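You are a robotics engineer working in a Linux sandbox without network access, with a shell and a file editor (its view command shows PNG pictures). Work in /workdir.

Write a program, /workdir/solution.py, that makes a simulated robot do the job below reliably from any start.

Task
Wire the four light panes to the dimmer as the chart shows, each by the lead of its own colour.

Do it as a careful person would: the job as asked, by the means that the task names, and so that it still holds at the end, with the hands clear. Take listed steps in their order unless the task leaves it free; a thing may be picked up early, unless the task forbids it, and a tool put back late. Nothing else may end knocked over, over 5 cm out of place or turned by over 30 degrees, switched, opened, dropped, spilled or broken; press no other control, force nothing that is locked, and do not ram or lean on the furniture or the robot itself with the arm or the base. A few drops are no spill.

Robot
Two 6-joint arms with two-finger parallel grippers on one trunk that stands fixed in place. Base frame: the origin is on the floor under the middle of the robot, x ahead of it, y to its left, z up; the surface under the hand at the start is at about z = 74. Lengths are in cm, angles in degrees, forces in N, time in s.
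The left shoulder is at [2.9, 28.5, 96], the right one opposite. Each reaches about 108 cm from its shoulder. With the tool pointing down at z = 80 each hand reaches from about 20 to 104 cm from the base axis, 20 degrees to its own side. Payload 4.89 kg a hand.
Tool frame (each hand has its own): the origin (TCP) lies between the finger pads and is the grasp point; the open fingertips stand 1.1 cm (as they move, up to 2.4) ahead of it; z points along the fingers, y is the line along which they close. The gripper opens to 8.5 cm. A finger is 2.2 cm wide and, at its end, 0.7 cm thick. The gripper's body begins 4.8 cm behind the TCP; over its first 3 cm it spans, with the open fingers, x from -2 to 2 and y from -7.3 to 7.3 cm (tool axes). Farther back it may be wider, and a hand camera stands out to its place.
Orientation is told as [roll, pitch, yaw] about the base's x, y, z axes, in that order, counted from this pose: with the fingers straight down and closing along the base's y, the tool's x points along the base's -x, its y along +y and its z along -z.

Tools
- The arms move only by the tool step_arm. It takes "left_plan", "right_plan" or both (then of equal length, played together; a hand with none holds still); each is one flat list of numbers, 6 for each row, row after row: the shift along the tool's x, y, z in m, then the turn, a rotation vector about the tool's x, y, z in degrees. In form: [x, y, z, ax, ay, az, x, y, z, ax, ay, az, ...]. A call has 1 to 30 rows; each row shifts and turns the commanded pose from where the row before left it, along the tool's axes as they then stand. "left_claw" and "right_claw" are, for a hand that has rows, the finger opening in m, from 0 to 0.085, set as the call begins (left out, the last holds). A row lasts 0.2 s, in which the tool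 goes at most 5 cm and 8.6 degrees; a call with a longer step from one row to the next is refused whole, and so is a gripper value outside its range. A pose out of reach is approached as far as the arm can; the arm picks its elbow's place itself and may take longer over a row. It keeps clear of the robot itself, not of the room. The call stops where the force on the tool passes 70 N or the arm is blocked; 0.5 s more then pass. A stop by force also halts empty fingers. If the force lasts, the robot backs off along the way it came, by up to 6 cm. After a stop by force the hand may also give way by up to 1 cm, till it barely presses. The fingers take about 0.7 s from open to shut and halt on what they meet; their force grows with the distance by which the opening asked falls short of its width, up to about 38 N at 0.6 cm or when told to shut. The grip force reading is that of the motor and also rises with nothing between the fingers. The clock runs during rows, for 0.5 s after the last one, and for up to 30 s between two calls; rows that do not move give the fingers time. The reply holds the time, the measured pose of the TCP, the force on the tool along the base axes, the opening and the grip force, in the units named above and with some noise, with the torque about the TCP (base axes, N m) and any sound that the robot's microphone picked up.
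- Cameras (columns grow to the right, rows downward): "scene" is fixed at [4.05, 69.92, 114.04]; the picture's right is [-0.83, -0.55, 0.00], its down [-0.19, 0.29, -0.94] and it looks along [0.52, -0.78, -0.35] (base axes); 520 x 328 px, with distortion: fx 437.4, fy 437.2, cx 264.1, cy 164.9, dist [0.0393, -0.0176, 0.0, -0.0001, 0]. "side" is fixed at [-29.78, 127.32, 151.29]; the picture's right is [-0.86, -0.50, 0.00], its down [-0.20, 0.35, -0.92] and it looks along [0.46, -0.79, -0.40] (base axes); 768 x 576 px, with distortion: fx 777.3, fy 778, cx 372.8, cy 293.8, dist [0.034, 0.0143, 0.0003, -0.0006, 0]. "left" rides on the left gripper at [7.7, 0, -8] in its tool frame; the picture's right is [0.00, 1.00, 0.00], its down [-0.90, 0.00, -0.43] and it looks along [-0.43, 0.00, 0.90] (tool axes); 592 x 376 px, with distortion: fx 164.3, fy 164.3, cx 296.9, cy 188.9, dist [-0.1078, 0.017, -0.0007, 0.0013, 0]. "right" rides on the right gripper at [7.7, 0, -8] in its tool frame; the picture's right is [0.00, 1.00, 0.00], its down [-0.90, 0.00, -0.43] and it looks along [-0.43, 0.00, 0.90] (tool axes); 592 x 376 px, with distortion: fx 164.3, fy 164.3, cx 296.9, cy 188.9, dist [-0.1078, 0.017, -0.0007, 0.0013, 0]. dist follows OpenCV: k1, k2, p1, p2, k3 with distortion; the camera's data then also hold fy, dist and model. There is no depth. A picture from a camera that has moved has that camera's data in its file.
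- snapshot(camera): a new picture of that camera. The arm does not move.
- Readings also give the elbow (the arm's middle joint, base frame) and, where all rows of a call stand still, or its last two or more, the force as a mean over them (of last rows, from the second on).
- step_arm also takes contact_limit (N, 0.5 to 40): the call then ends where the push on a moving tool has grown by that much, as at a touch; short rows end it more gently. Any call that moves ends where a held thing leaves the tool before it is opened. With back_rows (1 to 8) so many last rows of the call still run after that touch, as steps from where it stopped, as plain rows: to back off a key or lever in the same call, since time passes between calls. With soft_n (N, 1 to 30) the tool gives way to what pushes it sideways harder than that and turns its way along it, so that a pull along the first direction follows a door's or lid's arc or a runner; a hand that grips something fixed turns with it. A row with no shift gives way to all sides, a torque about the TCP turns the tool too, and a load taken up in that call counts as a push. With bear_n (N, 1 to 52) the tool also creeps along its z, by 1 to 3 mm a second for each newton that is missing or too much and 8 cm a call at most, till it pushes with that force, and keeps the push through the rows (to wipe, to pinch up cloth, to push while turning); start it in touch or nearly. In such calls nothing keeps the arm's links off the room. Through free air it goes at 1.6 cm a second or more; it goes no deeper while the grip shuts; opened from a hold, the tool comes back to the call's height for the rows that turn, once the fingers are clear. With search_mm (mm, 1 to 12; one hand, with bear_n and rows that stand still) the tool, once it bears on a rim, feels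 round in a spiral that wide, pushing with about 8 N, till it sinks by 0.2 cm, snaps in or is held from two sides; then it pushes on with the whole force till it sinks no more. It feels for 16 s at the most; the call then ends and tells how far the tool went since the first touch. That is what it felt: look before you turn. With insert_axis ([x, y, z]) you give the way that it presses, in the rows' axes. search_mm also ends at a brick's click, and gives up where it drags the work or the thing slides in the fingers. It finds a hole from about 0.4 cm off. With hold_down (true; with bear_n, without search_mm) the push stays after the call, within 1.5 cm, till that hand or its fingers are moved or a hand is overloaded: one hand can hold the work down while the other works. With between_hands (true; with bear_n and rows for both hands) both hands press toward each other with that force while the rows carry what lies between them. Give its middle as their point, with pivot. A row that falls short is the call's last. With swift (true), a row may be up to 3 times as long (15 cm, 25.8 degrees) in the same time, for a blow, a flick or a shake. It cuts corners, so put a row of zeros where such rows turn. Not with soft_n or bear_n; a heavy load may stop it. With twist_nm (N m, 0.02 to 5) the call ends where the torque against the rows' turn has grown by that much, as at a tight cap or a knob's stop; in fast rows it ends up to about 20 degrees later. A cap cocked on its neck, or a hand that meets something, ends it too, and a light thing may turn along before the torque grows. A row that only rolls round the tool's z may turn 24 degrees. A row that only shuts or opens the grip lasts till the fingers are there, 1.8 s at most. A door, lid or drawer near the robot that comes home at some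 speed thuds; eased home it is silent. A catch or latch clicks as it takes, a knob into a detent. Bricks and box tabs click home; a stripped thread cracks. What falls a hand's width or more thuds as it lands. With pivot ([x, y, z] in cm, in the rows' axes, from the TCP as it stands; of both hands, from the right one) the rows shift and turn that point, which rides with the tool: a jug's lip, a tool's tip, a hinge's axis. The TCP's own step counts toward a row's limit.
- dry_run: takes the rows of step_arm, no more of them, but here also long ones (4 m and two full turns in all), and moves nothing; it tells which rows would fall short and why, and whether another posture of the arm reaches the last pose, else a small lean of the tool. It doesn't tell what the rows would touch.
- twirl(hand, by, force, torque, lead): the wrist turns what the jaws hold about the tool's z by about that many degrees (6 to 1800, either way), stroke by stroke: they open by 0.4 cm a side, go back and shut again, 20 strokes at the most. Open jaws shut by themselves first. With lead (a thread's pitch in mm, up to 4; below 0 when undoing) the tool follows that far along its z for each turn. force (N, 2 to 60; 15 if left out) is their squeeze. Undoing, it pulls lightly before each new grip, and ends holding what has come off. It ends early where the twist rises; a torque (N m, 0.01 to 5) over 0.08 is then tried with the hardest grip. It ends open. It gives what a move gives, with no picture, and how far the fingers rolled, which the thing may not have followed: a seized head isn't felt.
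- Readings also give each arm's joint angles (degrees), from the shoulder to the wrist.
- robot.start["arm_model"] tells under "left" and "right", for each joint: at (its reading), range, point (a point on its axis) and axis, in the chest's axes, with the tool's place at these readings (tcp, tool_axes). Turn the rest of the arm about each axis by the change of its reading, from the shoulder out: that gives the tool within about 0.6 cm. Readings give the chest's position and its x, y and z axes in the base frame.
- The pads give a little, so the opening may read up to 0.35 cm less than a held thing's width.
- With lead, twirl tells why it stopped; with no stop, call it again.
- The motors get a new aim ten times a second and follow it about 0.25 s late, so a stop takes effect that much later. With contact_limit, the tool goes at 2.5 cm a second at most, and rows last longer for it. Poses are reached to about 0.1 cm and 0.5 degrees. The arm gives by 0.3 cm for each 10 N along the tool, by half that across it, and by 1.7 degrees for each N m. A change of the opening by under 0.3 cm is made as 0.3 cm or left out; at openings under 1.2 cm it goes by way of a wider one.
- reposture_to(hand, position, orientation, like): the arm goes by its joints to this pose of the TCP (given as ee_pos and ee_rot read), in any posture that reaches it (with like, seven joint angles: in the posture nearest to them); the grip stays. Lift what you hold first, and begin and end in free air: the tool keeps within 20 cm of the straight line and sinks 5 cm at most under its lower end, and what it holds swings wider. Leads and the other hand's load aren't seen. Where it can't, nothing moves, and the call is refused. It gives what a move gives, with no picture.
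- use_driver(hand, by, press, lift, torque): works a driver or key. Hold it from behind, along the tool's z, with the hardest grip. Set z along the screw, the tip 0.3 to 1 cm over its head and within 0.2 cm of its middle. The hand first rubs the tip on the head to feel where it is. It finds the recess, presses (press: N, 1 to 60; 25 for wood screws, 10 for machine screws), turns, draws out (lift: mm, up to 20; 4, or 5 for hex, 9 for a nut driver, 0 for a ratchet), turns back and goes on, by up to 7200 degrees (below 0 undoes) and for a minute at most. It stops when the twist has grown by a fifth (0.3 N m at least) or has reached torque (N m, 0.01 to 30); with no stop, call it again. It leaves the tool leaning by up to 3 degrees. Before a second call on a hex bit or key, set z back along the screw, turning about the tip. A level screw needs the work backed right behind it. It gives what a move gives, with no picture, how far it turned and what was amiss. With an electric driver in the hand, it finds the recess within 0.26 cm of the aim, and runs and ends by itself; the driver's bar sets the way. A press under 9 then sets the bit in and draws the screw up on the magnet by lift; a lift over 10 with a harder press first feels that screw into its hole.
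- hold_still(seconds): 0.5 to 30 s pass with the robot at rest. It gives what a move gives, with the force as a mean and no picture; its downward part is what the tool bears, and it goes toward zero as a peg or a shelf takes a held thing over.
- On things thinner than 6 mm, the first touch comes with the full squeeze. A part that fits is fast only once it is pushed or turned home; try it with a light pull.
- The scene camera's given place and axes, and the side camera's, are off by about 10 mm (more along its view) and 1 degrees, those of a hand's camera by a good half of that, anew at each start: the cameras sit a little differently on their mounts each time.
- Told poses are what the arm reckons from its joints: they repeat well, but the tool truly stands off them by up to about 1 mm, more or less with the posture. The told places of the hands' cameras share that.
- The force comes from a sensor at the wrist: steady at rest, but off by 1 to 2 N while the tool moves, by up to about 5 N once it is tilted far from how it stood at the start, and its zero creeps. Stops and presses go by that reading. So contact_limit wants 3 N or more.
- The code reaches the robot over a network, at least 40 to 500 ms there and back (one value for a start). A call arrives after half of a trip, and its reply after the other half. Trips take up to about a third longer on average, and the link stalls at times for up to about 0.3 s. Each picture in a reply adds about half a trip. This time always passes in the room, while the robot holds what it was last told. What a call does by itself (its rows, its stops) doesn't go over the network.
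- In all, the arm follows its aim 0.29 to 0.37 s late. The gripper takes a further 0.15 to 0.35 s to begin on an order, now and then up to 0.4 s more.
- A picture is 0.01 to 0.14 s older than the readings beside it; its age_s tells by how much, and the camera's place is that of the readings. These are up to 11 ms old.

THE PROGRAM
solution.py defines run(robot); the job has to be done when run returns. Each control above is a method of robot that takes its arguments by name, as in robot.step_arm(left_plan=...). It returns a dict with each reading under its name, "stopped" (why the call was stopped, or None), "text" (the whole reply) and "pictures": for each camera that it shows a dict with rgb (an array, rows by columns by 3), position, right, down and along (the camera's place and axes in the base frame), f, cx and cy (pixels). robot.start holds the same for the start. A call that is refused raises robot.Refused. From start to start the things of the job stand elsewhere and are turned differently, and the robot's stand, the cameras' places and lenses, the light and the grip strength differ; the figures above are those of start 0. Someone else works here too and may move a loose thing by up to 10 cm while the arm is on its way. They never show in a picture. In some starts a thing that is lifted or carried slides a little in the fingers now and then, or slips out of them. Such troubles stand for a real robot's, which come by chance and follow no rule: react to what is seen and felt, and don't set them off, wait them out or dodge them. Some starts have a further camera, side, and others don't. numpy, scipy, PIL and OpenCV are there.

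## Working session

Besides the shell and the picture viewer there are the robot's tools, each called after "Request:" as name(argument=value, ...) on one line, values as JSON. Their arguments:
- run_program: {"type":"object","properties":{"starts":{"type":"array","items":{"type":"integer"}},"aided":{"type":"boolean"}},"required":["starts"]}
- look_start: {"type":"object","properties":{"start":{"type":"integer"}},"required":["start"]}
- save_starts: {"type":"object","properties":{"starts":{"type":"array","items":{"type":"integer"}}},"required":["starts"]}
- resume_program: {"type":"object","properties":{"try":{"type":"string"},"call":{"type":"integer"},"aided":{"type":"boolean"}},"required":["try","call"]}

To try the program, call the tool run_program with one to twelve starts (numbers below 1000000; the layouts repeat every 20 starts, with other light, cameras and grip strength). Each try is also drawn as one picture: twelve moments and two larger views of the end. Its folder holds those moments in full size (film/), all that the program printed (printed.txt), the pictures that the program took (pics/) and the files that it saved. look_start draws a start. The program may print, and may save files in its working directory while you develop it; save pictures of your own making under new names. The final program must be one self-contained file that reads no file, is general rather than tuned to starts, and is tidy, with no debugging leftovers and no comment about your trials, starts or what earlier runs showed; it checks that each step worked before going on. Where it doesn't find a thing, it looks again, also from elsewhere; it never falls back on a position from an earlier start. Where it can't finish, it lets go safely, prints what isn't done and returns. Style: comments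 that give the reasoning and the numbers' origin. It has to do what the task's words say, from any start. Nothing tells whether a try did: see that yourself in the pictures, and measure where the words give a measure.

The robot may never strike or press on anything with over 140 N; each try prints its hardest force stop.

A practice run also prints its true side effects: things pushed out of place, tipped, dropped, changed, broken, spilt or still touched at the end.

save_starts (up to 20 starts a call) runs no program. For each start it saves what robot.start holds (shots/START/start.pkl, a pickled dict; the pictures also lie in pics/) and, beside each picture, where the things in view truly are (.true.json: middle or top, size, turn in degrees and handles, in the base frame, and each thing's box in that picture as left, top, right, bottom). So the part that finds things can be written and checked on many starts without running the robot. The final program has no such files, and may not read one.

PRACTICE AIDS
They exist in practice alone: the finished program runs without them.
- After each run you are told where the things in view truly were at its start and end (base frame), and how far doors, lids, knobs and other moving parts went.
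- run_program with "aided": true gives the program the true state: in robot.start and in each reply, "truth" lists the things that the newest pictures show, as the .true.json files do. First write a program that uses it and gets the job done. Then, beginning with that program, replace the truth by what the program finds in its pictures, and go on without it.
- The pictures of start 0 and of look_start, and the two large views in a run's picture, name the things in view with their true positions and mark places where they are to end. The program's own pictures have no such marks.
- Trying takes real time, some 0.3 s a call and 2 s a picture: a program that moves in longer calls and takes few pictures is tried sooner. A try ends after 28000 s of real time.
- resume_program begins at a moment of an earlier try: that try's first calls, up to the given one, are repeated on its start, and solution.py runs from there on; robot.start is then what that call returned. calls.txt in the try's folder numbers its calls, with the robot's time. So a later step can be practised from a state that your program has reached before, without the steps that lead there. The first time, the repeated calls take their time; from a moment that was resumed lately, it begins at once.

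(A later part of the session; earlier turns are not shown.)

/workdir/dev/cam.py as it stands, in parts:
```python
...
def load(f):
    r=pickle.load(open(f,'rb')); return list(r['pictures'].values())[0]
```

```bash
cd /workdir; cat src/h_job.py; cat dev/dbg.py; cat dev/lib.py
```

```text
# ---------------------------------------------------------------- the job

FEW_CORDS = 0.6     # less cord than this (cm) under the fingers is only blur from nearby

# Where the pin is tried (left, up). The hole takes it from 0.2 cm off, so steps of 0.27 leave no gaps;
# up and down come first, as that is how a plug shifts between the pads.
PROBES = [(0, 0), (0, 0.27), (0, -0.27), (0.23, 0.14), (-0.23, -0.14), (-0.23, 0.14), (0.23, -0.14), (0, 0.54), (0, -0.54)]


class Job(Rig):
    def __init__(self, robot):
        super().__init__(robot)
        self.wanted = []        # (box, socket index, colour) for all eight sockets
        self.views = []         # the latest pictures of the table from above
        self.held = None        # the grasp, while a plug is in a hand
        self.holder = None      # the hand that presses on a box
        self.setbacks = collections.Counter()       # failed steps, by the lead's colour

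    # ---- looking

    def station(self, hand, x, y, z, pitch):
        """A pose on this hand's side of the dimmer (before that is found: of the robot's middle)."""
        middle = self.boxes[0].middle[1] if self.boxes else 0.0
        return Pose([x, middle + self.arms[hand].side * y, TABLE_Z + z], [0, pitch, 0])

    def look_with_both(self, x, y, z, pitch):
        """Both hands go to like places on their own sides and take a picture."""
        goals = {hand: self.station(hand, x, y, z, pitch) for hand in HANDS}
        # The hand that is farther over to the other side makes way first.
        for hand in sorted(HANDS, key=lambda hand: self.arms[hand].side * (self.pose(hand).place - goals[hand].place)[1]):
            self.travel(hand, goals[hand], 8.5)
        return [self.look(hand) for hand in HANDS]

    def park(self, hand):
        """Out to its own side and up, where the other arm can work under it."""
        self.travel(hand, self.station(hand, 36, 36, 40, 0))

    def survey(self):
        """Find the boxes, calibrate both cameras on their rings, and read the chart."""
        self.move({hand: [self.pose(hand).at_height(max(self.pose(hand).place[2], OVER_SCREENS_Z + 3))] for hand in HANDS})
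        self.look_with_both(44, 14, 28, 0)      # a camera's first picture tells it the table's colour
        for x, y in ((41, 14), (36, 20), (44, 14), (32, 14)):
            self.boxes = []
            views = self.look_with_both(x, y, 17, -40)
            self.boxes = find_boxes(views) or []
            if self.boxes and self.calibrate(views):
                break
        else:
            raise Trouble("the dimmer and the screens were not found")
        for hand, x, y, z in (("left", 46, 14, 32), ("right", 46, 14, 32), ("left", 52, 0, 36), ("right", 38, 0, 40)):
            self.park(other_hand(hand))
            self.travel(hand, self.station(hand, x, y, z, -70))
            order = read_chart(self.look(hand), self.boxes[0])
            if order:
                break
        else:
            raise Trouble("the chart could not be read")
        self.wanted = [(self.boxes[0], index, colour) for index, colour in enumerate(order)]
        self.wanted += [(box, index, colour) for box in self.boxes[1:] for index, colour in enumerate(box.kinds)]

    def calibrate(self, views):
        """A camera's told mount is off by up to a centimetre. The rings stand still, so seeing them with
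        the hand turned several ways shows that error. Tells whether the pictures then agree."""
        dimmer = self.boxes[0]
        for hand in HANDS:
            self.park(other_hand(hand))
            for pitch, turn, distance, above_axis in ((-40, 0, 18, 0), (-40, -35, 20, 0), (-40, 35, 20, 0),
                                                      (-58, 0, 20, -8), (-15, 0, 19, 5)):
                pose = Pose(dimmer.middle, [0, pitch, turn * self.arms[hand].side])
                # The camera sits at [7.7, 0, -8] in the tool's axes and sees best 30 degrees off the tool's z.
                sight = np.radians(30 + above_axis)
                pose = pose.shifted(pose.axes @ (distance * np.array([np.sin(sight), 0, -np.cos(sight)]) - [7.7, 0, -8]))
                if self.room(hand, pose, 8.5) > 1.0:
                    self.travel(hand, pose, 8.5)
                    views = views + [self.look(hand)]
        mounts = [camera.mount for camera in self.cameras.values()]
        for reach in (2.0, 0.6):    # first within the uncalibrated error, short of the next ring; then close by
            sightings = sight_rings(views, self.boxes, reach)
            if len(sightings) < 24:
                return False
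            misses = adjust(sightings, self.boxes, mounts)
        seen = {(id(box), index) for _, box, index, _ in sightings}
        return len(seen) == 8 and np.percentile(misses, 80) < 1.0

    def follow_box(self, box, views):
        """Bring a box's pose up to date, as it may have been moved. Tells whether it was seen."""
        free = len(box.kinds) - len(box.plugged)
        score, found = max((search_box(view, box.kinds, box.plugged, box.middle) for view in views),
                           key=lambda result: result[0])
        if score > CLEAR_BOX and (np.linalg.norm(found.middle - box.middle) > 1.5 or abs(found.yaw - box.yaw) > 12):
            box.middle, box.yaw = found.middle, found.yaw
        sightings = sight_rings(views, [box], 1.5)
        if sightings:
            adjust(sightings, [box], yaw_doubt=3.0)
        return bool(sightings) or (free == 0 and score > CLEAR_BOX)

    def look_over(self):
        """Check the boxes, then picture the table from above."""
        views = self.look_with_both(self.boxes[0].middle[0] - 16, 14, 17, -40)
        for box in self.boxes:
            self.follow_box(box, views)
        self.views = self.look_with_both(47, 14, 24, 0)

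    def loose_plugs(self, colour, count):
        """The likeliest loose plugs of this colour, each with the picture that shows it best."""
        found = {}
        for view in self.views:
            for plug in find_plugs(view, colour, self.boxes, view.place, 36):
                if plug.score > CLEAR_PLUG:
                    plug.score -= np.linalg.norm((plug.middle - view.place)[:2]) / 400      # the nearer camera counts
                    found[plug] = view
        return [(plug, found[plug]) for plug in distinct(found)[:count]]

    # ---- choosing

    def open_sockets(self, colour=None):
        return [(box, index) for box, index, wanted in self.wanted if index not in box.plugged and colour in (None, wanted)]

    def choose(self):
        """The next grasp, or None if no plug is seen that can be taken."""
        choices = []
        for colour in COLOURS:
            sockets = self.open_sockets(colour)
            for plug, view in self.loose_plugs(colour, len(sockets)) if sockets else ():
                # Plugs near the boxes go first, before seated leads come to lie over them. Those among cords
                # wait, as wiring the other leads may clear them; so does a lead that has given trouble.
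                rank = 4 * self.setbacks[colour] - plug.middle[0] / 2
                square = square_grasp(self.arms, self.boxes, view, plug, plugging_hand(*sockets[0]))
                if square is not None:
                    choices.append((rank + 10 * square.cord, square))
                if square is None or square.cord > FEW_CORDS:
                    rough = rough_grasp(self.arms, self.boxes, view, plug)
                    if rough is not None:
                        choices.append((rank + 10 * rough.cord + (2 if square is None else 10), rough))
        return min(choices, key=lambda choice: choice[0])[1] if choices else None

    def free_spot(self, grasp):
        """The pose in which to lay the held plug down: near where it lay, on bare table well clear of
        the boxes, and turned so that its own hand can take it squarely."""
        colour = grasp.plug.colour
        taker = plugging_hand(*self.open_sockets(colour)[0])
        choices = []
        for dx, dy, turn in itertools.product(np.arange(-15, 16, 3.0), np.arange(-15, 16, 3.0), (0, 45, -45, 90, -90)):
            shift = np.array([dx, dy, 0.0])
            plug = Pose([*(grasp.plug.middle + shift)[:2], GRASP_Z], [0, 0, wrap(grasp.plug.heading + turn)])
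            arm_of_turn = Rotation.from_euler("z", turn, degrees=True).apply(grasp.pose.place - grasp.plug.middle)
            pose = Pose(grasp.plug.middle + shift + arm_of_turn, grasp.pose.angles + [0, 0, turn])
            clear = min((box.middle - plug.place) @ unit(box.yaw) for box in self.boxes
                        if box.is_dimmer or abs((plug.place - box.middle) @ unit(box.yaw + 90)) < box.width / 2 + 7)
            if clear > 9 and plug.place[0] > 29 and abs(plug.place[1] - self.boxes[0].middle[1]) < 28:
                choices.append((np.hypot(dx, dy) / 6 + abs(turn) / 60, pose, plug))
        best = (np.inf, None)
        for cost, pose, plug in sorted(choices, key=lambda choice: choice[0]):
            if cost < best[0] and room_for_grasp(self.arms[grasp.hand], self.boxes, pose, grasp.opening) > 0.5 \
                    and self.arms[taker].balls(plug, OPENING) is not None:
                view = min(self.views, key=lambda view: np.linalg.norm(view.place - plug.place))
                others = [other for other in COLOURS if other != colour]
                best = min(best, (cost + cord_in(view, self.boxes, plug, 4.0, 3.0, colours=others), pose),
                           key=lambda entry: entry[0])
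        return best[1] or grasp.pose

    # ---- handling

    def take(self, grasp):
        """Look at the plug again on the way down, as it may have been moved, and shut the fingers on it."""
        hand = grasp.hand
        self.park(other_hand(hand))
        self.travel(hand, grasp.pose.shifted(8.5 * UP), grasp.opening)
        grasp = self.aim(grasp)
        if grasp.square:
            self.move({hand: [grasp.pose.shifted(4 * UP)]}, rest=1, contact_limit=6)
            grasp = self.aim(grasp)
        above = grasp.pose.shifted(0.8 * UP)
        if self.move({hand: [above]}, rest=1, contact_limit=6):
            raise Trouble("something is in the way of the fingers")
        self.settle(hand, above)
        self.move({hand: [grasp.pose]}, step=0.2, contact_limit=4)
        self.held = grasp
        self.grip(hand, 0.0)
        if grasp.square and not 0.95 < self.gap(hand) < 1.2:
            raise Trouble(f"the fingers shut to {self.gap(hand)} cm, which is not a plug's width")

    def aim(self, grasp):
        """The grasp again, from a new picture of its plug."""
        view, old = self.look(grasp.hand), grasp.plug
        plug = fit_plug(view, old.colour, old.middle, old.heading + np.arange(-12, 12.1, 1.5), 0.8, 0.05)
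        if plug.score < 0.65:
            raise Trouble("the plug is not where it was")
        if not grasp.square:
            return Grasp(plug, grasp.hand, grasp.pose.shifted(plug.middle - old.middle), grasp.opening, False, grasp.cord)
        again = square_grasp(self.arms, self.boxes, view, plug, grasp.hand)
        if again is None or abs(again.pose.angles[2] - grasp.pose.angles[2]) > 45:
            raise Trouble("the plug cannot be taken squarely after all")
        return again

    def carry(self, hand, goal):
        """Travel with a plug, and stop if its cord pulls: 10 N would draw the other end out of its socket."""
        self.travel(hand, goal, contact_limit=7)
        if self.gap(hand) < 0.1:
            raise Trouble("the plug slipped out")

    def put_down(self):
        """Lay the held plug on the table and lift the hand away."""
        grasp, hand = self.held, self.held.hand
        try:
            if self.gap(hand) > 0.1:
                spot = self.free_spot(grasp)
                self.carry(hand, spot.shifted(1.2 * UP))
                self.move({hand: [spot.shifted(0.1 * UP)]}, step=0.2, contact_limit=4)
        finally:
            self.held = None
            self.grip(hand, grasp.opening)
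            self.move({hand: [self.pose(hand).shifted(4 * UP)]})

    def hold_box(self, holder, pose):
        """Press the box onto the table with the shut fingertips, and leave the push on."""
        self.travel(holder, pose.at_height(max(pose.place[2] + 3, TRAVEL_Z)), 0.0)
        self.holder = holder
        if self.move({holder: [pose.shifted(0.8 * UP)]}, contact_limit=5) \
                or not self.move({holder: [pose.shifted(-0.6 * UP)]}, step=0.2, contact_limit=4):
            raise Trouble("the box's top is not where it was expected")
        self.move({holder: []}, rest=5, bear_n=HOLD_FORCE, hold_down=True, insert_axis=(-pose.axes[2]).tolist())
        if self.force(holder)[2] < 0.7 * HOLD_FORCE:
            raise Trouble("the hold did not build up")

    def release_box(self):
        holder, self.holder = self.holder, None
        self.move({holder: [self.pose(holder).shifted(4 * UP)]}, step=1.5)

    def depth(self, hand, box):
        """How deep the held plug's pin is behind the box's front."""
        pose = self.pose(hand)
        return (pose.place + pose.axes @ [-PIN_REACH, 0.0, PLUG_DROP] - box.middle) @ unit(box.yaw)

    def push_in(self, hand, box, index, roll):
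        """Find the hole with the pin and push the plug home."""
        self.carry(hand, plugging_pose(box, index, -0.8, roll))
        for left, up in PROBES:
            offset = left * unit(box.yaw + 90) + up * UP
            ready = plugging_pose(box, index, -0.5, roll).shifted(offset)
            self.move({hand: [ready]}, step=0.5, contact_limit=12)
            self.settle(hand, ready)
            # A pin slides in with up to 6 N; on the box's front the push rises at once.
            self.move({hand: [ready.shifted(1.5 * unit(box.yaw))]}, step=0.12, contact_limit=11)
            if self.depth(hand, box) > 0.55:
                break
            self.move({hand: [ready]}, step=0.5)
        else:
            raise Trouble("the pin did not find the socket")
        # The hole has centred the pin, so the push goes straight on from there.
        goal = self.pose(hand).shifted((PIN_LENGTH + 0.7 - self.depth(hand, box)) * unit(box.yaw))
        self.move({hand: [goal]}, step=0.08, contact_limit=17)
        if not self.heard("snap"):
            self.move({hand: [goal.shifted(-3.0 * unit(box.yaw))]}, step=0.4)
            raise Trouble("the plug did not latch")

    def plug_in(self, box, index):
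        """Bring the held plug to its socket, have the other hand hold the box, and plug it in."""
        hand, colour = self.held.hand, self.held.plug.colour
        side = self.arms[hand].side
        # From 11 cm the hand is still clear of a box that has been moved 10 cm towards it.
        for aside in (3.5, -3.5, 7.0):
            self.carry(hand, viewing_pose(box, index, 11.0, aside * side))
            if self.follow_box(box, [self.look(hand)]):
                break
        else:
            raise Trouble("the socket is not in view")
        hold = best_hold(self.arms, self.boxes, box, index, hand)
        if hold is None:
            raise Trouble("there is no room to hold the box")
        self.hold_box(other_hand(hand), hold[0])
        # Only now does the box stand as it will for the push.
        for aside in (2.5, -2.5):
            self.carry(hand, viewing_pose(box, index, 6.5, aside * side))
            sightings = sight_rings([self.look(hand)], [box], 1.2)
            if sightings:
                adjust(sightings, [box], yaw_doubt=1.5)
                break
        self.push_in(hand, box, index, hold[1])
        box.plugged[index], self.held = colour, None
        self.grip(hand, OPENING)
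        self.move({hand: [self.pose(hand).shifted(-2.5 * self.pose(hand).axes[:, 2])]}, step=1.0)
        self.release_box()
        self.move({hand: [self.pose(hand).shifted(2.3 * UP - 3 * unit(box.yaw))]})

    def let_go(self):
        """Free the box and lay down the plug, whichever is in hand."""
        if self.holder:
            self.release_box()
        if self.held:
            self.park(other_hand(self.held.hand))
            self.put_down()

    def wire(self):
        for _ in range(30):
            colour = None
            try:
                self.let_go()
                self.look_over()
                if not self.open_sockets():
                    return
                grasp = self.choose()
                if grasp is None:
                    raise Trouble("no plug was found that can be taken")
                colour = grasp.plug.colour
                self.take(grasp)
                if grasp.square:
                    self.plug_in(*self.open_sockets(colour)[0])
                else:
                    self.put_down()
            except Trouble:
                self.setbacks[colour] += 1
                if sum(self.setbacks.values()) > 8:
                    raise


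def run(robot):
    job = Job(robot)
    try:
        job.survey()
        job.wire()
    except Trouble as trouble:
        print("Not done:", trouble)
    print("open", len(job.open_sockets()))

# ======== dev overlay (never part of the final program)
import time as _time, pickle as _pickle
_f=lambda a,n=2:'['+','.join(f'{v:.{n}f}' for v in np.ravel(a))+']'
_LOG=open('log.txt','w')
def log(*a): print(*a,file=_LOG,flush=True)
class _Spy:
    def __init__(s,r): s.r=r; s.start=r.start; s.Refused=r.Refused; s.n=0; s.truth=[]; s.t0=_time.time()
    def snapshot(s,**k):
        x=s.r.snapshot(**k); s.n+=1; s.truth=x.get('truth',[]); log(f'  #{s.n} snap',k['camera']); return x
    def step_arm(s,**k):
        x=s.r.step_arm(**k); s.n+=1
        hs=[h for h in HANDS if h+'_plan' in k]
        o={a:(np.round(b,2).tolist() if isinstance(b,list) else b) for a,b in k.items() if 'plan' not in a}
        extra=[l for l in x['text'].splitlines() if l.startswith('heard') or ':' not in l]
        log(f"  #{s.n} t{x['t']:.0f}/{_time.time()-s.t0:.0f}",*[f"{h[0].upper()} {len(k[h+'_plan'])//6}r {_f(x[h+'_ee_pos'])} {_f(x[h+'_ee_rot'],1)} F{_f(x[h+'_contact_force'],1)} g{x[h+'_finger_gap']}" for h in hs],o or '',('STOP '+x['stopped'][:90]) if x['stopped'] else '',*extra)
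        return x
    def __getattr__(s,a): return getattr(s.r,a)
def _d(x):
    if isinstance(x,Grasp): return f"Grasp({x.hand} {x.plug.colour} {_f(x.plug.middle[:2])} h{x.plug.heading:.0f} s{x.plug.score:.2f} sq={x.square} cord={x.cord:.2f} {_f(x.pose.place)} {_f(x.pose.angles,0)} o{x.opening:.1f})"
    if isinstance(x,Box): return f"Box({x.kinds[0]} {_f(x.middle)} {x.yaw:.1f} {list(x.plugged)})"
    if isinstance(x,Pose): return f"{_f(x.place)}{_f(x.angles,0)}"
    if isinstance(x,(tuple,list)): return '('+' '.join(map(_d,x))+')'
    if isinstance(x,View): return 'V'
    if isinstance(x,Plug): return f'Plug({x.colour} {_f(x.middle)} h{x.heading:.0f} s{x.score:.2f})'
    if isinstance(x,float): return f'{x:.2f}'
    return str(x)
def _trace(name):
    f=getattr(Job,name,None)
    if f is None: return
    def g(self,*a,**k):
        if name not in ('follow_box','loose_plugs','aim','choose','free_spot','carry'): log('>',name,_d(a))
        try: r=f(self,*a,**k)
        except Trouble as e:
            log('! TROUBLE in',name,':',e)
            if not getattr(e,'told',0): e.told=1; print(f'#{self.robot.n} {name}: {e}'[:150])
            raise
        if r is not None or name=='choose': log('<',name,_d(r),_d(a[0]) if name in('follow_box',) else '')
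        return r
    setattr(Job,name,g)
for _n in 'calibrate follow_box choose take hold_box push_in plug_in put_down aim free_spot recover seated in_hand loose_plugs carry'.split(): _trace(_n)
_run=run
def run(robot):
    spy=_Spy(robot)
    _run(spy)
    print('calls',spy.n,'real',round(_time.time()-spy.t0))
import glob,pickle,numpy as np,cv2,time,sys
src=''.join(open(f).read() for f in sorted(glob.glob('/workdir/src/[a-x]_*.py')))
exec(compile(src,'sol','exec'))
def survey(S):
    d=pickle.load(open(f'/workdir/survey/{S}.pkl','rb'))
    T={t['name']:t for l in d['log'] for t in l['truth']}
    return d,T
def true_box(t):
    yaw=(t['yaw']%180)-90
    return np.array(t['centre'])[:2]-4.5*unit(yaw)[:2],yaw
NAMES={'dimmer':('white',)*4,'green and amber screen':('green','amber'),'red and blue screen':('red','blue')}
```

```bash
cd /workdir; sed -n 30,400p runs/010_start0/log.txt | cut -c1-230 | tail -n 150
```

```text
  #63 t119/84 L 1r [58.23,2.33,80.13] [-12.0,0.1,-1.2] F[0.7,1.1,-0.2] g2.24 {'left_claw': 0.022000000000000002} 
  #64 t120/84 L 3r [58.28,2.86,82.58] [-12.0,0.1,-1.2] F[0.5,1.2,-0.4] g2.24  
  #65 t122/85 R 3r [63.56,-5.49,84.86] [24.5,-10.9,-6.1] F[-0.4,-0.3,-1.2] g0.0  
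  #66 t123/86 L 1r [55.30,2.94,84.81] [-12.0,0.1,-1.2] F[0.8,0.7,-0.2] g2.24  
  #67 t126/87 L 10r [43.58,13.55,91.05] [-0.4,-39.8,0.4] F[-2.8,-1.5,-0.9] g8.53 {'left_claw': 0.085} 
  #68 t129/88 R 11r [43.68,-14.48,91.03] [0.0,-40.2,0.3] F[-1.1,-1.5,-0.9] g8.53 {'right_claw': 0.085} 
  #69 snap left
  #70 snap right
< follow_box True Box(white [59.63,-0.38,78.26] -0.8 [1])
< follow_box True Box(red [59.78,-24.27,78.25] 4.9 [])
< follow_box True Box(green [61.01,23.67,78.27] -0.2 [])
  #71 t132/91 L 8r [46.99,13.59,97.98] [0.2,-0.1,0.1] F[0.2,0.2,-1.0] g8.53 {'left_claw': 0.085} 
  #72 t135/92 R 8r [47.00,-14.32,97.92] [0.3,0.4,0.0] F[-0.7,0.2,-0.4] g8.53 {'right_claw': 0.085} 
  #73 snap left
  #74 snap right
< loose_plugs ((Plug(red [45.29,5.02,74.55] h-62 s0.96) V) (Plug(red [41.11,2.69,74.55] h-62 s0.95) V)) 
< loose_plugs ((Plug(amber [38.88,15.21,74.55] h-111 s0.98) V) (Plug(amber [34.38,16.86,74.55] h-110 s0.97) V)) 
< loose_plugs ((Plug(green [44.34,-4.55,74.55] h66 s0.95) V)) 
< loose_plugs ((Plug(blue [40.13,-9.80,74.55] h116 s0.97) V) (Plug(blue [35.74,-11.93,74.55] h116 s0.97) V)) 
< choose Grasp(left red [45.29,5.02] h-62 s0.96 sq=True cord=0.00 [45.17,5.24,76.47] [0,0,-62] o2.2) 
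> take (Grasp(left red [45.29,5.02] h-62 s0.96 sq=True cord=0.00 [45.17,5.24,76.47] [0,0,-62] o2.2))
  #75 t139/96 R 10r [35.90,-36.30,114.06] [-0.3,-0.2,0.1] F[-0.6,0.8,-0.3] g8.53  
  #76 t142/97 L 10r [45.15,5.28,85.01] [0.2,0.1,-61.4] F[0.2,-0.1,-0.1] g2.19 {'left_claw': 0.022000000000000002} 
  #77 snap left
< aim Grasp(left red [45.25,4.99] h-62 s0.98 sq=True cord=0.00 [45.13,5.21,76.47] [0,0,-62] o2.2) 
  #78 t145/99 L 3r [45.11,5.22,80.51] [-0.3,0.1,-61.8] F[0.5,-0.3,-0.4] g2.19 {'contact_limit': 6} 
  #79 snap left
< aim Grasp(left red [45.32,4.98] h-60 s0.98 sq=True cord=0.01 [45.19,5.19,76.47] [0,0,-60] o2.2) 
  #80 t147/100 L 2r [45.19,5.16,77.20] [0.2,-0.3,-59.8] F[0.2,0.2,0.1] g2.19 {'contact_limit': 6} 
  #81 t149/101 L 4r [45.22,5.14,76.55] [0.1,0.3,-59.8] F[0.1,-0.3,-0.2] g2.19 {'contact_limit': 4} 
  #82 t150/101 L 1r [45.20,5.15,76.44] [0.2,0.3,-59.9] F[0.1,0.3,0.2] g1.08 {'left_claw': 0.0} 
> plug_in (Box(white [59.63,-0.38,78.26] -0.8 [1]) 0)
  #83 t158/109 L 19r [48.79,10.23,85.04] [-0.5,-44.9,-0.6] F[-3.7,-1.4,-1.2] g1.08 {'contact_limit': 7} 
  #84 snap left
< follow_box True Box(white [59.61,-0.37,78.26] -0.9 [1])
> hold_box (right [64.05,-3.55,83.00][0,0,-1])
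  #85 t162/113 R 15r [64.03,-3.59,85.95] [-0.2,0.1,-1.0] F[-0.9,0.0,0.0] g0.0 {'right_claw': 0.0} 
  #86 t163/114 R 1r [64.11,-3.58,83.87] [-0.2,0.1,-1.0] F[-0.9,0.1,-0.4] g0.0 {'contact_limit': 5} 
  #87 t165/115 R 8r [64.04,-3.54,82.98] [0.5,0.0,-1.0] F[-1.1,-0.2,0.7] g0.0 {'contact_limit': 4} STOP stopped in row 7 (right hand): the force on the tool changed by as much as was asked; the 
  #88 t167/117 R 5r [64.04,-3.53,82.96] [0.5,-0.1,-1.0] F[-11.8,-6.4,44.8] g0.0 {'bear_n': 45.0, 'hold_down': True, 'insert_axis': [-0.0, -0.0, 1.0]} 
  #89 t171/121 L 4r [53.33,9.12,84.97] [0.1,-44.8,-1.0] F[-4.6,-1.1,-1.2] g1.08 {'contact_limit': 7} 
  #90 snap left
> push_in (left Box(white [59.63,-0.38,78.26] -0.9 [1]) 0 -12.00)
  #91 t176/129 L 12r [56.05,7.00,80.14] [-12.1,-0.1,-0.9] F[1.2,0.9,-0.2] g1.08 {'contact_limit': 7} 
  #92 t176/130 L 1r [56.24,6.97,80.09] [-12.1,-0.1,-0.9] F[0.6,0.6,-0.6] g1.08 {'contact_limit': 12} 
  #93 t180/134 L 13r [57.62,6.89,80.06] [-12.1,0.2,-1.1] F[-5.6,-0.9,-1.7] g1.08 {'contact_limit': 11} 
  #94 t184/139 L 17r [58.56,6.98,80.09] [-11.9,0.7,-1.2] F[-18.3,3.6,2.7] g1.08 {'contact_limit': 17}  heard: snap
  #95 t185/141 L 1r [58.92,7.01,80.09] [-11.7,0.2,-1.3] F[-9.5,5.8,2.5] g2.19 {'left_claw': 0.022000000000000002} 
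  #96 t186/142 L 3r [59.01,7.39,82.41] [-11.6,0.4,-1.3] F[-3.1,0.8,-3.0] g2.24  
  #97 t188/143 R 3r [64.10,-3.52,84.81] [0.5,-0.1,-1.0] F[-1.0,0.2,-0.3] g0.0  
  #98 t189/144 L 1r [56.16,7.40,84.85] [-11.6,0.1,-1.0] F[0.5,0.4,0.1] g2.24  
  #99 t193/145 R 13r [43.56,-14.41,91.09] [0.1,-40.0,0.1] F[-1.7,-2.0,-0.4] g8.53 {'right_claw': 0.085} 
  #100 t195/146 L 10r [43.65,13.64,90.97] [-0.3,-39.8,0.2] F[-3.0,-1.6,-0.9] g8.53 {'left_claw': 0.085} 
  #101 snap left
  #102 snap right
< follow_box True Box(white [59.91,-0.21,78.24] -2.3 [1, 0])
< follow_box True Box(red [59.74,-24.25,78.24] 4.6 [])
< follow_box True Box(green [61.05,23.72,78.28] -0.2 [])
  #103 t199/150 L 8r [46.96,13.76,97.97] [-0.1,-0.4,0.0] F[0.6,-0.4,-1.2] g8.53 {'left_claw': 0.085} 
  #104 t201/151 R 8r [47.03,-14.18,97.98] [-0.3,-0.2,0.3] F[-1.0,0.5,-0.3] g8.53 {'right_claw': 0.085} 
  #105 snap left
  #106 snap right
< loose_plugs ((Plug(red [41.11,2.66,74.55] h-60 s0.96) V)) 
< loose_plugs ((Plug(amber [38.85,15.21,74.55] h-111 s0.98) V) (Plug(amber [34.36,16.87,74.55] h-111 s0.97) V)) 
< loose_plugs ((Plug(green [44.30,-4.51,74.55] h68 s0.95) V)) 
< loose_plugs ((Plug(blue [35.77,-11.91,74.55] h116 s0.98) V) (Plug(blue [40.17,-9.78,74.55] h116 s0.97) V)) 
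< choose Grasp(left green [44.30,-4.51] h68 s0.95 sq=True cord=0.00 [44.20,-4.74,76.47] [0,0,68] o2.2) 
> take (Grasp(left green [44.30,-4.51] h68 s0.95 sq=True cord=0.00 [44.20,-4.74,76.47] [0,0,68] o2.2))
  #107 t206/155 R 10r [35.89,-36.12,114.03] [-0.1,0.0,-0.1] F[-0.6,0.6,-0.5] g8.53  
  #108 t209/156 L 11r [44.19,-4.68,84.97] [0.3,-0.2,67.2] F[0.4,-0.2,-0.5] g2.24 {'left_claw': 0.022000000000000002} 
  #109 snap left
< aim Grasp(left green [44.37,-4.49] h66 s0.95 sq=True cord=0.00 [44.26,-4.71,76.47] [0,0,66] o2.2) 
  #110 t212/157 L 3r [44.22,-4.71,80.49] [0.1,0.1,66.4] F[0.5,0.2,0.3] g2.24 {'contact_limit': 6} 
  #111 snap left
< aim Grasp(left green [44.39,-4.44] h66 s0.95 sq=True cord=0.01 [44.28,-4.67,76.47] [0,0,66] o2.2) 
  #112 t214/159 L 2r [44.31,-4.68,77.25] [0.1,0.1,65.9] F[0.1,-0.1,0.3] g2.24 {'contact_limit': 6} 
  #113 t216/159 L 4r [44.28,-4.67,76.43] [0.1,0.1,65.9] F[-0.1,0.3,0.6] g2.24 {'contact_limit': 4} 
  #114 t217/160 L 1r [44.28,-4.66,76.44] [-0.3,0.3,65.9] F[-0.2,0.1,0.4] g1.08 {'left_claw': 0.0} 
> plug_in (Box(green [61.05,23.72,78.28] -0.2 []) 0)
  #115 t236/192 L 19r [49.93,32.22,85.16] [0.3,-45.4,-0.1] F[-3.3,-1.2,-1.2] g1.08 {'contact_limit': 7} 
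  #116 snap left
< follow_box True Box(green [61.03,23.69,78.27] -0.3 [])
> hold_box (right [62.99,17.82,82.75][27,2,-32])
  #117 t241/198 R 19r [63.11,17.84,85.92] [26.6,2.3,-32.6] F[-0.5,-0.3,-0.3] g0.0 {'right_claw': 0.0} 
  #118 t243/200 R 1r [63.04,17.84,83.60] [26.7,2.2,-32.6] F[-0.2,-0.1,0.1] g0.0 {'contact_limit': 5} 
  #119 t245/201 R 8r [62.95,17.81,82.95] [26.7,2.2,-32.1] F[-0.4,-0.1,0.1] g0.0 {'contact_limit': 4} STOP stopped in row 7 (right hand): the force on the tool changed by as much as was asked; the 
  #120 t247/203 R 5r [62.90,17.76,82.89] [28.1,1.5,-32.0] F[-9.3,-5.7,42.3] g0.0 {'bear_n': 45.0, 'hold_down': True, 'insert_axis': [-0.04, -0.45, 0.89]} 
  #121 t250/210 L 4r [54.58,31.40,84.88] [0.0,-45.1,-0.3] F[-3.3,-1.6,-1.2] g1.08 {'contact_limit': 7} 
  #122 snap left
> push_in (left Box(green [61.03,23.68,78.26] -0.3 []) 0 0.00)
  #123 t255/218 L 10r [57.36,28.77,80.22] [-0.1,-0.1,-0.2] F[-0.3,-0.2,0.1] g1.08 {'contact_limit': 7} 
  #124 t256/220 L 1r [57.59,28.83,80.18] [-0.1,-0.1,-0.2] F[-0.2,-0.5,-0.8] g1.08 {'contact_limit': 12} 
  #125 t259/225 L 13r [59.00,28.77,80.09] [0.2,0.4,-0.8] F[-5.1,-0.9,-0.3] g1.08 {'contact_limit': 11} 
  #126 t263/231 L 16r [59.83,28.77,80.10] [0.3,1.0,-0.7] F[-1.3,-1.2,-0.2] g1.08 {'contact_limit': 17} STOP stopped in row 16 (left hand): the force on the tool changed by as much as was asked; the  heard: snap
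  #127 t264/232 L 1r [59.82,28.83,80.19] [0.2,0.2,-0.8] F[-0.3,-0.5,0.2] g2.24 {'left_claw': 0.022000000000000002} 
  #128 t266/233 L 3r [59.83,28.81,82.63] [0.2,0.2,-0.7] F[0.5,-0.6,-0.6] g2.24  
  #129 t267/234 R 3r [63.11,17.87,84.37] [26.7,2.2,-32.1] F[0.0,-0.1,-0.8] g0.0  
  #130 t268/235 L 1r [56.93,28.76,84.97] [0.2,0.3,-0.8] F[0.6,0.0,-0.3] g2.24  
  #131 t272/236 R 16r [43.94,-14.26,90.98] [0.0,-39.6,0.0] F[-1.7,-1.4,-1.0] g8.53 {'right_claw': 0.085} 
  #132 t276/237 L 9r [43.85,13.77,91.06] [-0.2,-39.9,0.1] F[-2.5,-1.4,-1.1] g8.53 {'left_claw': 0.085} 
  #133 snap left
  #134 snap right
< follow_box True Box(white [59.89,-0.24,78.25] -2.4 [1, 0])
< follow_box True Box(red [59.72,-24.27,78.24] 4.5 [])
< follow_box True Box(green [61.08,23.70,78.27] -0.3 [0])
  #135 t279/241 R 7r [47.01,-14.23,98.04] [0.0,-0.2,-0.1] F[-0.9,-0.2,-0.5] g8.53 {'right_claw': 0.085} 
  #136 t282/242 L 8r [47.05,13.77,98.01] [0.1,-0.1,0.1] F[-0.1,-1.0,-0.1] g8.53 {'left_claw': 0.085} 
  #137 snap left
  #138 snap right
< loose_plugs ((Plug(red [44.06,6.14,74.55] h-54 s0.96) V)) 
< loose_plugs ((Plug(amber [38.90,15.26,74.55] h-111 s0.98) V) (Plug(amber [34.38,16.87,74.55] h-110 s0.97) V)) 
< loose_plugs ((Plug(blue [40.82,10.13,74.55] h110 s0.97) V) (Plug(blue [32.82,-11.33,74.55] h138 s0.97) V)) 
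< choose Grasp(right amber [34.38,16.87] h-110 s0.97 sq=True cord=0.00 [34.47,17.11,76.47] [0,0,-110] o2.2) 
> take (Grasp(right amber [34.38,16.87] h-110 s0.97 sq=True cord=0.00 [34.47,17.11,76.47] [0,0,-110] o2.2))
  #139 t287/246 L 10r [35.92,35.65,114.03] [0.1,-0.2,0.1] F[0.3,-0.5,-0.2] g8.53  
  #140 t291/247 R 16r [34.43,17.13,84.98] [0.1,-0.2,-109.4] F[-1.3,0.2,-0.3] g2.24 {'right_claw': 0.022000000000000002} 
  #141 snap right
< aim Grasp(right amber [34.31,16.53] h-110 s0.98 sq=True cord=0.00 [34.40,16.76,76.47] [0,0,-110] o2.2) 
  #142 t292/248 R 30r [34.54,16.93,84.80] [-0.4,0.1,-123.1] F[-0.8,0.5,-0.8] g2.24 {'contact_limit': 6} 
  #143 t293/249 R 17r [34.69,16.90,84.79] [-0.4,0.1,-123.0] F[-0.6,0.3,-0.2] g2.24 {'contact_limit': 6} 
  #144 snap right
< aim Grasp(right amber [34.27,16.54] h-110 s0.98 sq=True cord=0.00 [34.35,16.78,76.47] [0,0,-110] o2.2) 
  #145 t294/250 R 30r [34.73,16.81,84.80] [-0.4,0.1,-123.5] F[-0.7,0.0,-0.4] g2.24 {'contact_limit': 6} 
  #146 t295/250 R 15r [34.79,16.72,84.79] [-0.9,0.3,-123.5] F[-0.6,0.1,-0.2] g2.24 {'contact_limit': 6} 
  #147 t296/251 R 30r [34.77,16.73,84.79] [-0.9,0.3,-123.5] F[-0.9,0.3,-0.4] g2.24 {'contact_limit': 8} 
  #148 t297/251 R 15r [34.93,16.71,84.77] [-0.9,0.3,-123.5] F[-1.1,0.1,-0.5] g2.24 {'contact_limit': 8} 
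  #149 t298/252 R 30r [34.98,16.61,84.68] [-1.1,-0.2,-124.0] F[-1.1,0.6,-0.6] g2.24 {'contact_limit': 4} 
  #150 t298/252 R 14r [35.05,16.52,84.69] [-1.5,0.0,-124.0] F[-0.8,0.3,-0.2] g2.24 {'contact_limit': 4} 
  #151 t300/252 R 1r [35.05,16.53,84.69] [-1.5,0.0,-124.0] F[-0.9,-0.1,-0.7] g0.0 {'right_claw': 0.0} 
! TROUBLE in take : the fingers shut to 0.0 cm, which is not a plug's width
  #152 t301/253 L 3r [35.98,35.81,114.04] [-0.2,0.3,0.1] F[-0.5,-0.3,-0.1] g8.53  
> put_down ()
  #153 t303/253 R 1r [35.05,16.53,84.69] [-1.5,0.0,-124.0] F[-0.8,0.3,-0.7] g2.19 {'right_claw': 0.022000000000000002} 
  #154 t304/254 R 1r [35.11,16.56,88.76] [-1.5,0.1,-124.0] F[-0.8,0.3,-0.8] g2.19  
  #155 t305/254 R 30r [35.19,16.37,88.76] [-1.5,0.0,-124.4] F[-1.1,0.4,-0.2] g8.48 {'right_claw': 0.085} 
  #156 t306/255 R 7r [35.20,16.37,88.75] [-2.2,-0.3,-124.4] F[-0.5,0.4,-0.3] g8.48 {'right_claw': 0.085} 
  #157 t307/255 R 30r [35.34,16.20,88.75] [-2.2,-0.3,-124.9] F[-0.8,0.2,-0.1] g8.48 {'right_claw': 0.085} 
  #158 t308/256 R 7r [35.36,16.20,88.75] [-2.8,-0.5,-124.9] F[-0.8,0.6,0.0] g8.48 {'right_claw': 0.085} 
  #159 t309/256 R 30r [35.52,16.00,88.85] [-3.3,-0.4,-125.4] F[-0.9,0.2,-0.5] g8.48 {'right_claw': 0.085} 
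  #160 t310/256 R 7r [35.55,16.01,88.84] [-4.0,-0.6,-125.4] F[-0.9,0.9,-0.3] g8.48 {'right_claw': 0.085} 
  #161 t311/257 R 30r [35.63,15.82,88.86] [-4.0,-0.6,-125.9] F[-0.9,0.6,-0.4] g8.48 {'right_claw': 0.085} 
  #162 t312/257 R 7r [35.65,15.82,88.85] [-4.6,-0.9,-125.9] F[-1.0,0.2,-0.5] g8.48 {'right_claw': 0.085} 
  #163 t313/258 R 30r [35.76,15.63,88.84] [-5.3,-1.2,-126.4] F[-0.9,0.1,0.0] g8.48 {'right_claw': 0.085} 
  #164 t314/258 R 7r [35.75,15.63,88.94] [-5.7,-1.1,-126.9] F[-0.6,0.4,-0.7] g8.48 {'right_claw': 0.085} 
  #165 t315/258 R 30r [35.89,15.41,88.95] [-5.9,-1.5,-126.9] F[-0.6,0.6,-0.4] g8.48 {'right_claw': 0.085} 
  #166 t315/259 R 7r [35.92,15.39,88.95] [-6.4,-1.4,-127.4] F[-1.0,0.2,0.2] g8.48 {'right_claw': 0.085} 
  #167 t316/259 R 30r [36.06,15.26,88.94] [-6.5,-1.8,-127.4] F[-0.9,0.4,-0.5] g8.48 {'right_claw': 0.085} 
  #168 t317/259 R 7r [36.08,15.27,88.98] [-7.2,-2.1,-127.9] F[-1.6,0.5,0.0] g8.48 {'right_claw': 0.085} 
  #169 t318/260 R 30r [36.22,15.07,88.97] [-7.2,-2.1,-127.9] F[-0.7,1.0,0.3] g8.48 {'right_claw': 0.085} 
  #170 t319/260 R 7r [36.22,15.08,89.09] [-7.8,-2.5,-128.3] F[-1.1,0.1,-0.6] g8.48 {'right_claw': 0.085} 
```

```bash
cd /workdir; python -c "
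import pickle,numpy as np
s=pickle.load(open('shots/0/start.pkl','rb'))
for h in ('left','right'):
    m=s['arm_model'][h]
    print(h)
    for k in m: print(' ',k,np.round(m[k],2).tolist())
"; ls runs/010_start0; ls runs/010_start0/pics | tr '\n' ' '
```

```text
left
  at [12.94, 3.69, 0.0, 94.37, 98.05, 90.01, 12.86]
  range [[-170.0, 170.0], [-95.0, 112.0], [0.0, 0.0], [2.0, 164.0], [-66.0, 273.0], [-170.0, 170.0], [-175.0, 175.0]]
  point [[6.0, 42.0, 0.0], [2.91, 28.55, 0.0], [2.91, 28.55, 0.0], [8.51, 40.7, 42.41], [46.34, 32.01, 36.91], [43.49, 19.64, 36.91], [53.24, 17.4, 26.91]]
  axis [[0.0, 0.0, -1.0], [0.22, 0.97, 0.0], [0.0, 0.0, 0.0], [0.22, 0.97, 0.0], [-0.22, -0.97, 0.0], [0.97, -0.22, -0.0], [0.0, -0.0, 1.0]]
calls.txt
film
film.png
log.txt
pics
printed.txt
solution.py
000_left.json 000_left.png 000_right.json 000_right.png 000_scene.json 000_scene.png 000_side.json 000_side.png 005_left.json 005_left.png 006_right.json 006_right.png 009_left.json 009_left.png 010_right.json 010_right.png 014_left.json 014_left.png 016_left.json 016_left.png 019_left.json 019_left.png 021_left.json 021_left.png 024_left.json 024_left.png 028_right.json 028_right.png 030_right.json 030_right.png 033_right.json 033_right.png 035_right.json 035_right.png 038_right.json 038_right.png 042_left.json 042_left.png 045_left.json 045_left.png 047_right.json 047_right.png 051_left.json 051_left.png 052_right.json 052_right.png 056_left.json 056_left.png 058_left.json 058_left.png 065_left.json 065_left.png 073_left.json 073_left.png 087_left.json 087_left.png 088_right.json 088_right.png 092_left.json 092_left.png 093_right.json 093_right.png 097_left.json 097_left.png 099_left.json 099_left.png 105_left.json 105_left.png 113_left.json 113_left.png 126_left.json 126_left.png 127_right.json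 127_right.png 130_left.json 130_left.png 131_right.json 131_right.png 135_left.json 135_left.png 137_left.json 137_left.png 143_left.json 143_left.png 150_left.json 150_left.png 162_left.json 162_left.png 163_right.json 163_right.png 167_left.json 167_left.png 168_right.json 168_right.png 171_right.json 171_right.png 174_right.json 174_right.png Traceback (most recent call last):
  File "<string>", line 7, in <module>
    for k in m: print(' ',k,np.round(m[k],2).tolist())
                            ~~~~~~~~^^^^^^^^
    return _wrapfunc(a, 'round', decimals=decimals, out=out)
    return _wrapit(obj, method, *args, **kwds)
    result = getattr(arr, method)(*args, **kwds)
numpy._core._exceptions._UFuncOutputCastingError: Cannot cast ufunc 'multiply' output from dtype('float64') to dtype('bool') with casting rule 'same_kind'
```

```bash
cd /workdir; python -c "
import pickle,numpy as np
s=pickle.load(open('shots/0/start.pkl','rb'))
for h in ('left','right'):
    m=s['arm_model'][h]
    print(h)
    for k in m: print(' ',k,m[k])
"; sed -n 1,62p runs/010_start0/log.txt | cut -c1-200 | tail -n 22; sed -n 62,90p runs/010_start0/log.txt | cut -c1-200; tail -n 3 runs/010_start0/calls.txt; sed -n 138,146p runs/010_start0/calls.txt | cut -c1-200
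```

```text
left
  at [12.94, 3.69, 0.0, 94.37, 98.05, 90.01, 12.86]
  range [[-170.0, 170.0], [-95.0, 112.0], [0.0, 0.0], [2.0, 164.0], [-66.0, 273.0], [-170.0, 170.0], [-175.0, 175.0]]
  point [[6.0, 42.0, 0.0], [2.91, 28.55, 0.0], [2.91, 28.55, 0.0], [8.51, 40.7, 42.41], [46.34, 32.01, 36.91], [43.49, 19.64, 36.91], [53.24, 17.4, 26.91]]
  axis [[0.0, 0.0, -1.0], [0.2239, 0.9746, 0.0], [0.0, 0.0, 0.0], [0.2239, 0.9746, 0.0], [-0.2239, -0.9746, 0.0], [0.9746, -0.2239, -0.0002], [0.0002, -0.0002, 1.0]]
  slides [False, False, False, False, False, False, False]
  tcp [53.23, 17.4, 12.71]
  tool_axes [[-1.0, 0.0014, 0.0002], [0.0014, 1.0, 0.0002], [-0.0002, 0.0002, -1.0]]
right
  at [-0.16, 16.93, 0.0, 85.97, 102.9, 89.98, -0.14]
  range [[-170.0, 170.0], [-95.0, 112.0], [0.0, 0.0], [2.0, 164.0], [-66.0, 273.0], [-170.0, 170.0], [-175.0, 175.0]]
  point [[6.0, -42.0, 0.0], [6.04, -28.2, 0.0], [6.04, -28.2, 0.0], [18.38, -41.34, 40.66], [56.59, -41.45, 31.91], [56.62, -28.75, 31.91], [66.62, -28.77, 21.91]]
  axis [[0.0, 0.0, 1.0], [0.0029, 1.0, 0.0], [0.0, 0.0, 0.0], [0.0029, 1.0, 0.0], [-0.0029, -1.0, 0.0], [-1.0, 0.0029, 0.0], [0.0, 0.0003, -1.0]]
  slides [False, False, False, False, False, False, False]
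  tcp [66.62, -28.77, 7.71]
  tool_axes [[-1.0, 0.0004, 0.0], [0.0004, 1.0, 0.0003], [0.0, 0.0003, -1.0]]
< follow_box True Box(white [59.55,-0.41,78.28] -0.9 [])
< follow_box True Box(red [59.68,-24.22,78.27] 5.2 [])
< follow_box True Box(green [60.99,23.62,78.28] -0.3 [])
  #39 t64/33 R 7r [47.04,-14.40,98.00] [-0.1,-0.2,-0.1] F[-0.8,0.1,-0.9] g8.53 {'right_claw': 0.085} 
  #40 t66/34 L 8r [47.00,13.56,98.00] [-0.1,-0.1,0.1] F[-0.3,-0.5,-0.4] g8.53 {'left_claw': 0.085} 
  #41 snap left
  #42 snap right
< loose_plugs ((Plug(red [41.13,2.68,74.55] h-60 s0.96) V) (Plug(red [45.32,5.04,74.55] h-60 s0.96) V)) 
< loose_plugs ((Plug(amber [38.85,15.22,74.55] h-111 s0.98) V) (Plug(amber [34.35,16.87,74.55] h-110 s0.97) V)) 
< loose_plugs ((Plug(green [45.33,-5.82,74.55] h112 s0.95) V) (Plug(green [50.02,-5.06,74.55] h99 s0.94) V)) 
< loose_plugs ((Plug(blue [35.74,-11.92,74.55] h117 s0.98) V) (Plug(blue [40.09,-9.86,74.55] h116 s0.97) V)) 
< choose Grasp(left green [50.02,-5.06] h99 s0.94 sq=True cord=0.00 [50.06,-5.31,76.47] [0,0,99] o2.2) 
> take (Grasp(left green [50.02,-5.06] h99 s0.94 sq=True cord=0.00 [50.06,-5.31,76.47] [0,0,99] o2.2))
  #43 t71/38 R 10r [36.09,-36.39,114.03] [-0.1,-0.1,0.0] F[-0.5,0.3,-0.7] g8.53  
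  #44 t74/39 L 15r [50.04,-5.34,84.99] [0.3,0.0,98.9] F[-0.3,0.0,0.2] g2.19 {'left_claw': 0.022000000000000002} 
  #45 snap left
< aim Grasp(left green [50.00,-4.91] h99 s0.96 sq=True cord=0.00 [50.04,-5.16,76.47] [0,0,99] o2.2) 
  #46 t77/41 L 3r [50.07,-5.18,80.52] [-0.3,0.3,98.9] F[0.7,-0.1,0.4] g2.19 {'contact_limit': 6} 
  #47 snap left
< aim Grasp(left green [50.01,-4.96] h99 s0.94 sq=True cord=0.10 [50.05,-5.21,76.47] [0,0,99] o2.2) 
  #48 t80/42 L 2r [50.04,-5.20,77.26] [-0.1,-0.2,98.9] F[0.3,-0.1,-0.3] g2.19 {'contact_limit': 6} 
  #49 t81/42 L 4r [49.99,-5.19,76.48] [0.4,0.0,98.9] F[0.4,-0.2,0.1] g2.19 {'contact_limit': 4} 
  #49 t81/42 L 4r [49.99,-5.19,76.48] [0.4,0.0,98.9] F[0.4,-0.2,0.1] g2.19 {'contact_limit': 4} 
  #50 t82/43 L 1r [49.99,-5.19,76.48] [0.4,0.0,99.4] F[0.2,-0.5,0.5] g1.08 {'left_claw': 0.0} 
> plug_in (Box(white [59.55,-0.41,78.28] -0.9 []) 1)
  #51 t91/54 L 24r [48.70,5.56,84.91] [-0.1,-45.1,-1.2] F[-3.6,-1.6,-1.0] g1.08 {'contact_limit': 7} 
  #52 snap left
< follow_box True Box(white [59.59,-0.40,78.28] -0.9 [])
> hold_box (right [63.51,-5.52,82.76][24,-11,-6])
  #53 t96/59 R 15r [63.33,-5.37,85.75] [24.5,-10.9,-5.7] F[-0.1,-0.5,0.2] g0.0 {'right_claw': 0.0} 
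  #54 t98/60 R 1r [63.52,-5.55,83.59] [24.5,-10.9,-5.8] F[0.0,-0.4,-0.3] g0.0 {'contact_limit': 5} 
  #55 t99/61 R 8r [63.53,-5.57,83.12] [24.5,-10.9,-5.8] F[0.5,-0.6,0.7] g0.0 {'contact_limit': 4} STOP stopped in row 6 (right hand): the force on the tool changed by as much as was asked; the 
  #56 t101/63 R 5r [63.53,-5.60,83.03] [25.5,-11.1,-5.8] F[-8.1,-3.0,44.0] g0.0 {'bear_n': 45.0, 'hold_down': True, 'insert_axis': [0.19, -0.41, 0.89]} 
  #57 t105/67 L 5r [53.26,4.47,84.92] [-0.1,-45.2,-0.7] F[-3.7,-1.2,-1.5] g1.08 {'contact_limit': 7} 
  #58 snap left
> push_in (left Box(white [59.61,-0.38,78.25] -0.9 []) 1 -12.00)
  #59 t110/74 L 12r [55.84,2.37,80.14] [-12.0,0.0,-1.1] F[0.3,0.8,-0.2] g1.08 {'contact_limit': 7} 
  #60 t111/75 L 1r [56.18,2.38,80.16] [-11.9,0.0,-0.6] F[0.5,0.6,-0.7] g1.08 {'contact_limit': 12} 
  #61 t114/79 L 13r [57.58,2.28,80.07] [-12.1,0.5,-0.9] F[-4.7,-1.2,0.3] g1.08 {'contact_limit': 11} 
  #62 t118/82 L 16r [58.22,2.30,80.06] [-12.3,0.6,-1.2] F[0.5,-2.0,-3.1] g1.08 {'contact_limit': 17} STOP stopped in row 16 (left hand): the force on the tool changed by as much as was asked; the  hea
  #63 t119/84 L 1r [58.23,2.33,80.13] [-12.0,0.1,-1.2] F[0.7,1.1,-0.2] g2.24 {'left_claw': 0.022000000000000002} 
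  #64 t120/84 L 3r [58.28,2.86,82.58] [-12.0,0.1,-1.2] F[0.5,1.2,-0.4] g2.24  
  #65 t122/85 R 3r [63.56,-5.49,84.86] [24.5,-10.9,-6.1] F[-0.4,-0.3,-1.2] g0.0  
  #66 t123/86 L 1r [55.30,2.94,84.81] [-12.0,0.1,-1.2] F[0.8,0.7,-0.2] g2.24  
  #67 t126/87 L 10r [43.58,13.55,91.05] [-0.4,-39.8,0.4] F[-2.8,-1.5,-0.9] g8.53 {'left_claw': 0.085} 
  #68 t129/88 R 11r [43.68,-14.48,91.03] [0.0,-40.2,0.3] F[-1.1,-1.5,-0.9] g8.53 {'right_claw': 0.085} 
  #69 snap left
  #70 snap right
< follow_box True Box(white [59.63,-0.38,78.26] -0.8 [1])
< follow_box True Box(red [59.78,-24.27,78.25] 4.9 [])
< follow_box True Box(green [61.01,23.67,78.27] -0.2 [])
168 317.2 s step_arm
169 318.1 s step_arm
170 318.9 s step_arm
138 282.0 s snapshot
139 286.8 s step_arm
140 290.6 s step_arm
141 290.7 s snapshot
142 292.1 s step_arm
143 292.9 s step_arm
144 293.0 s snapshot
145 294.0 s step_arm
146 294.9 s step_arm
```

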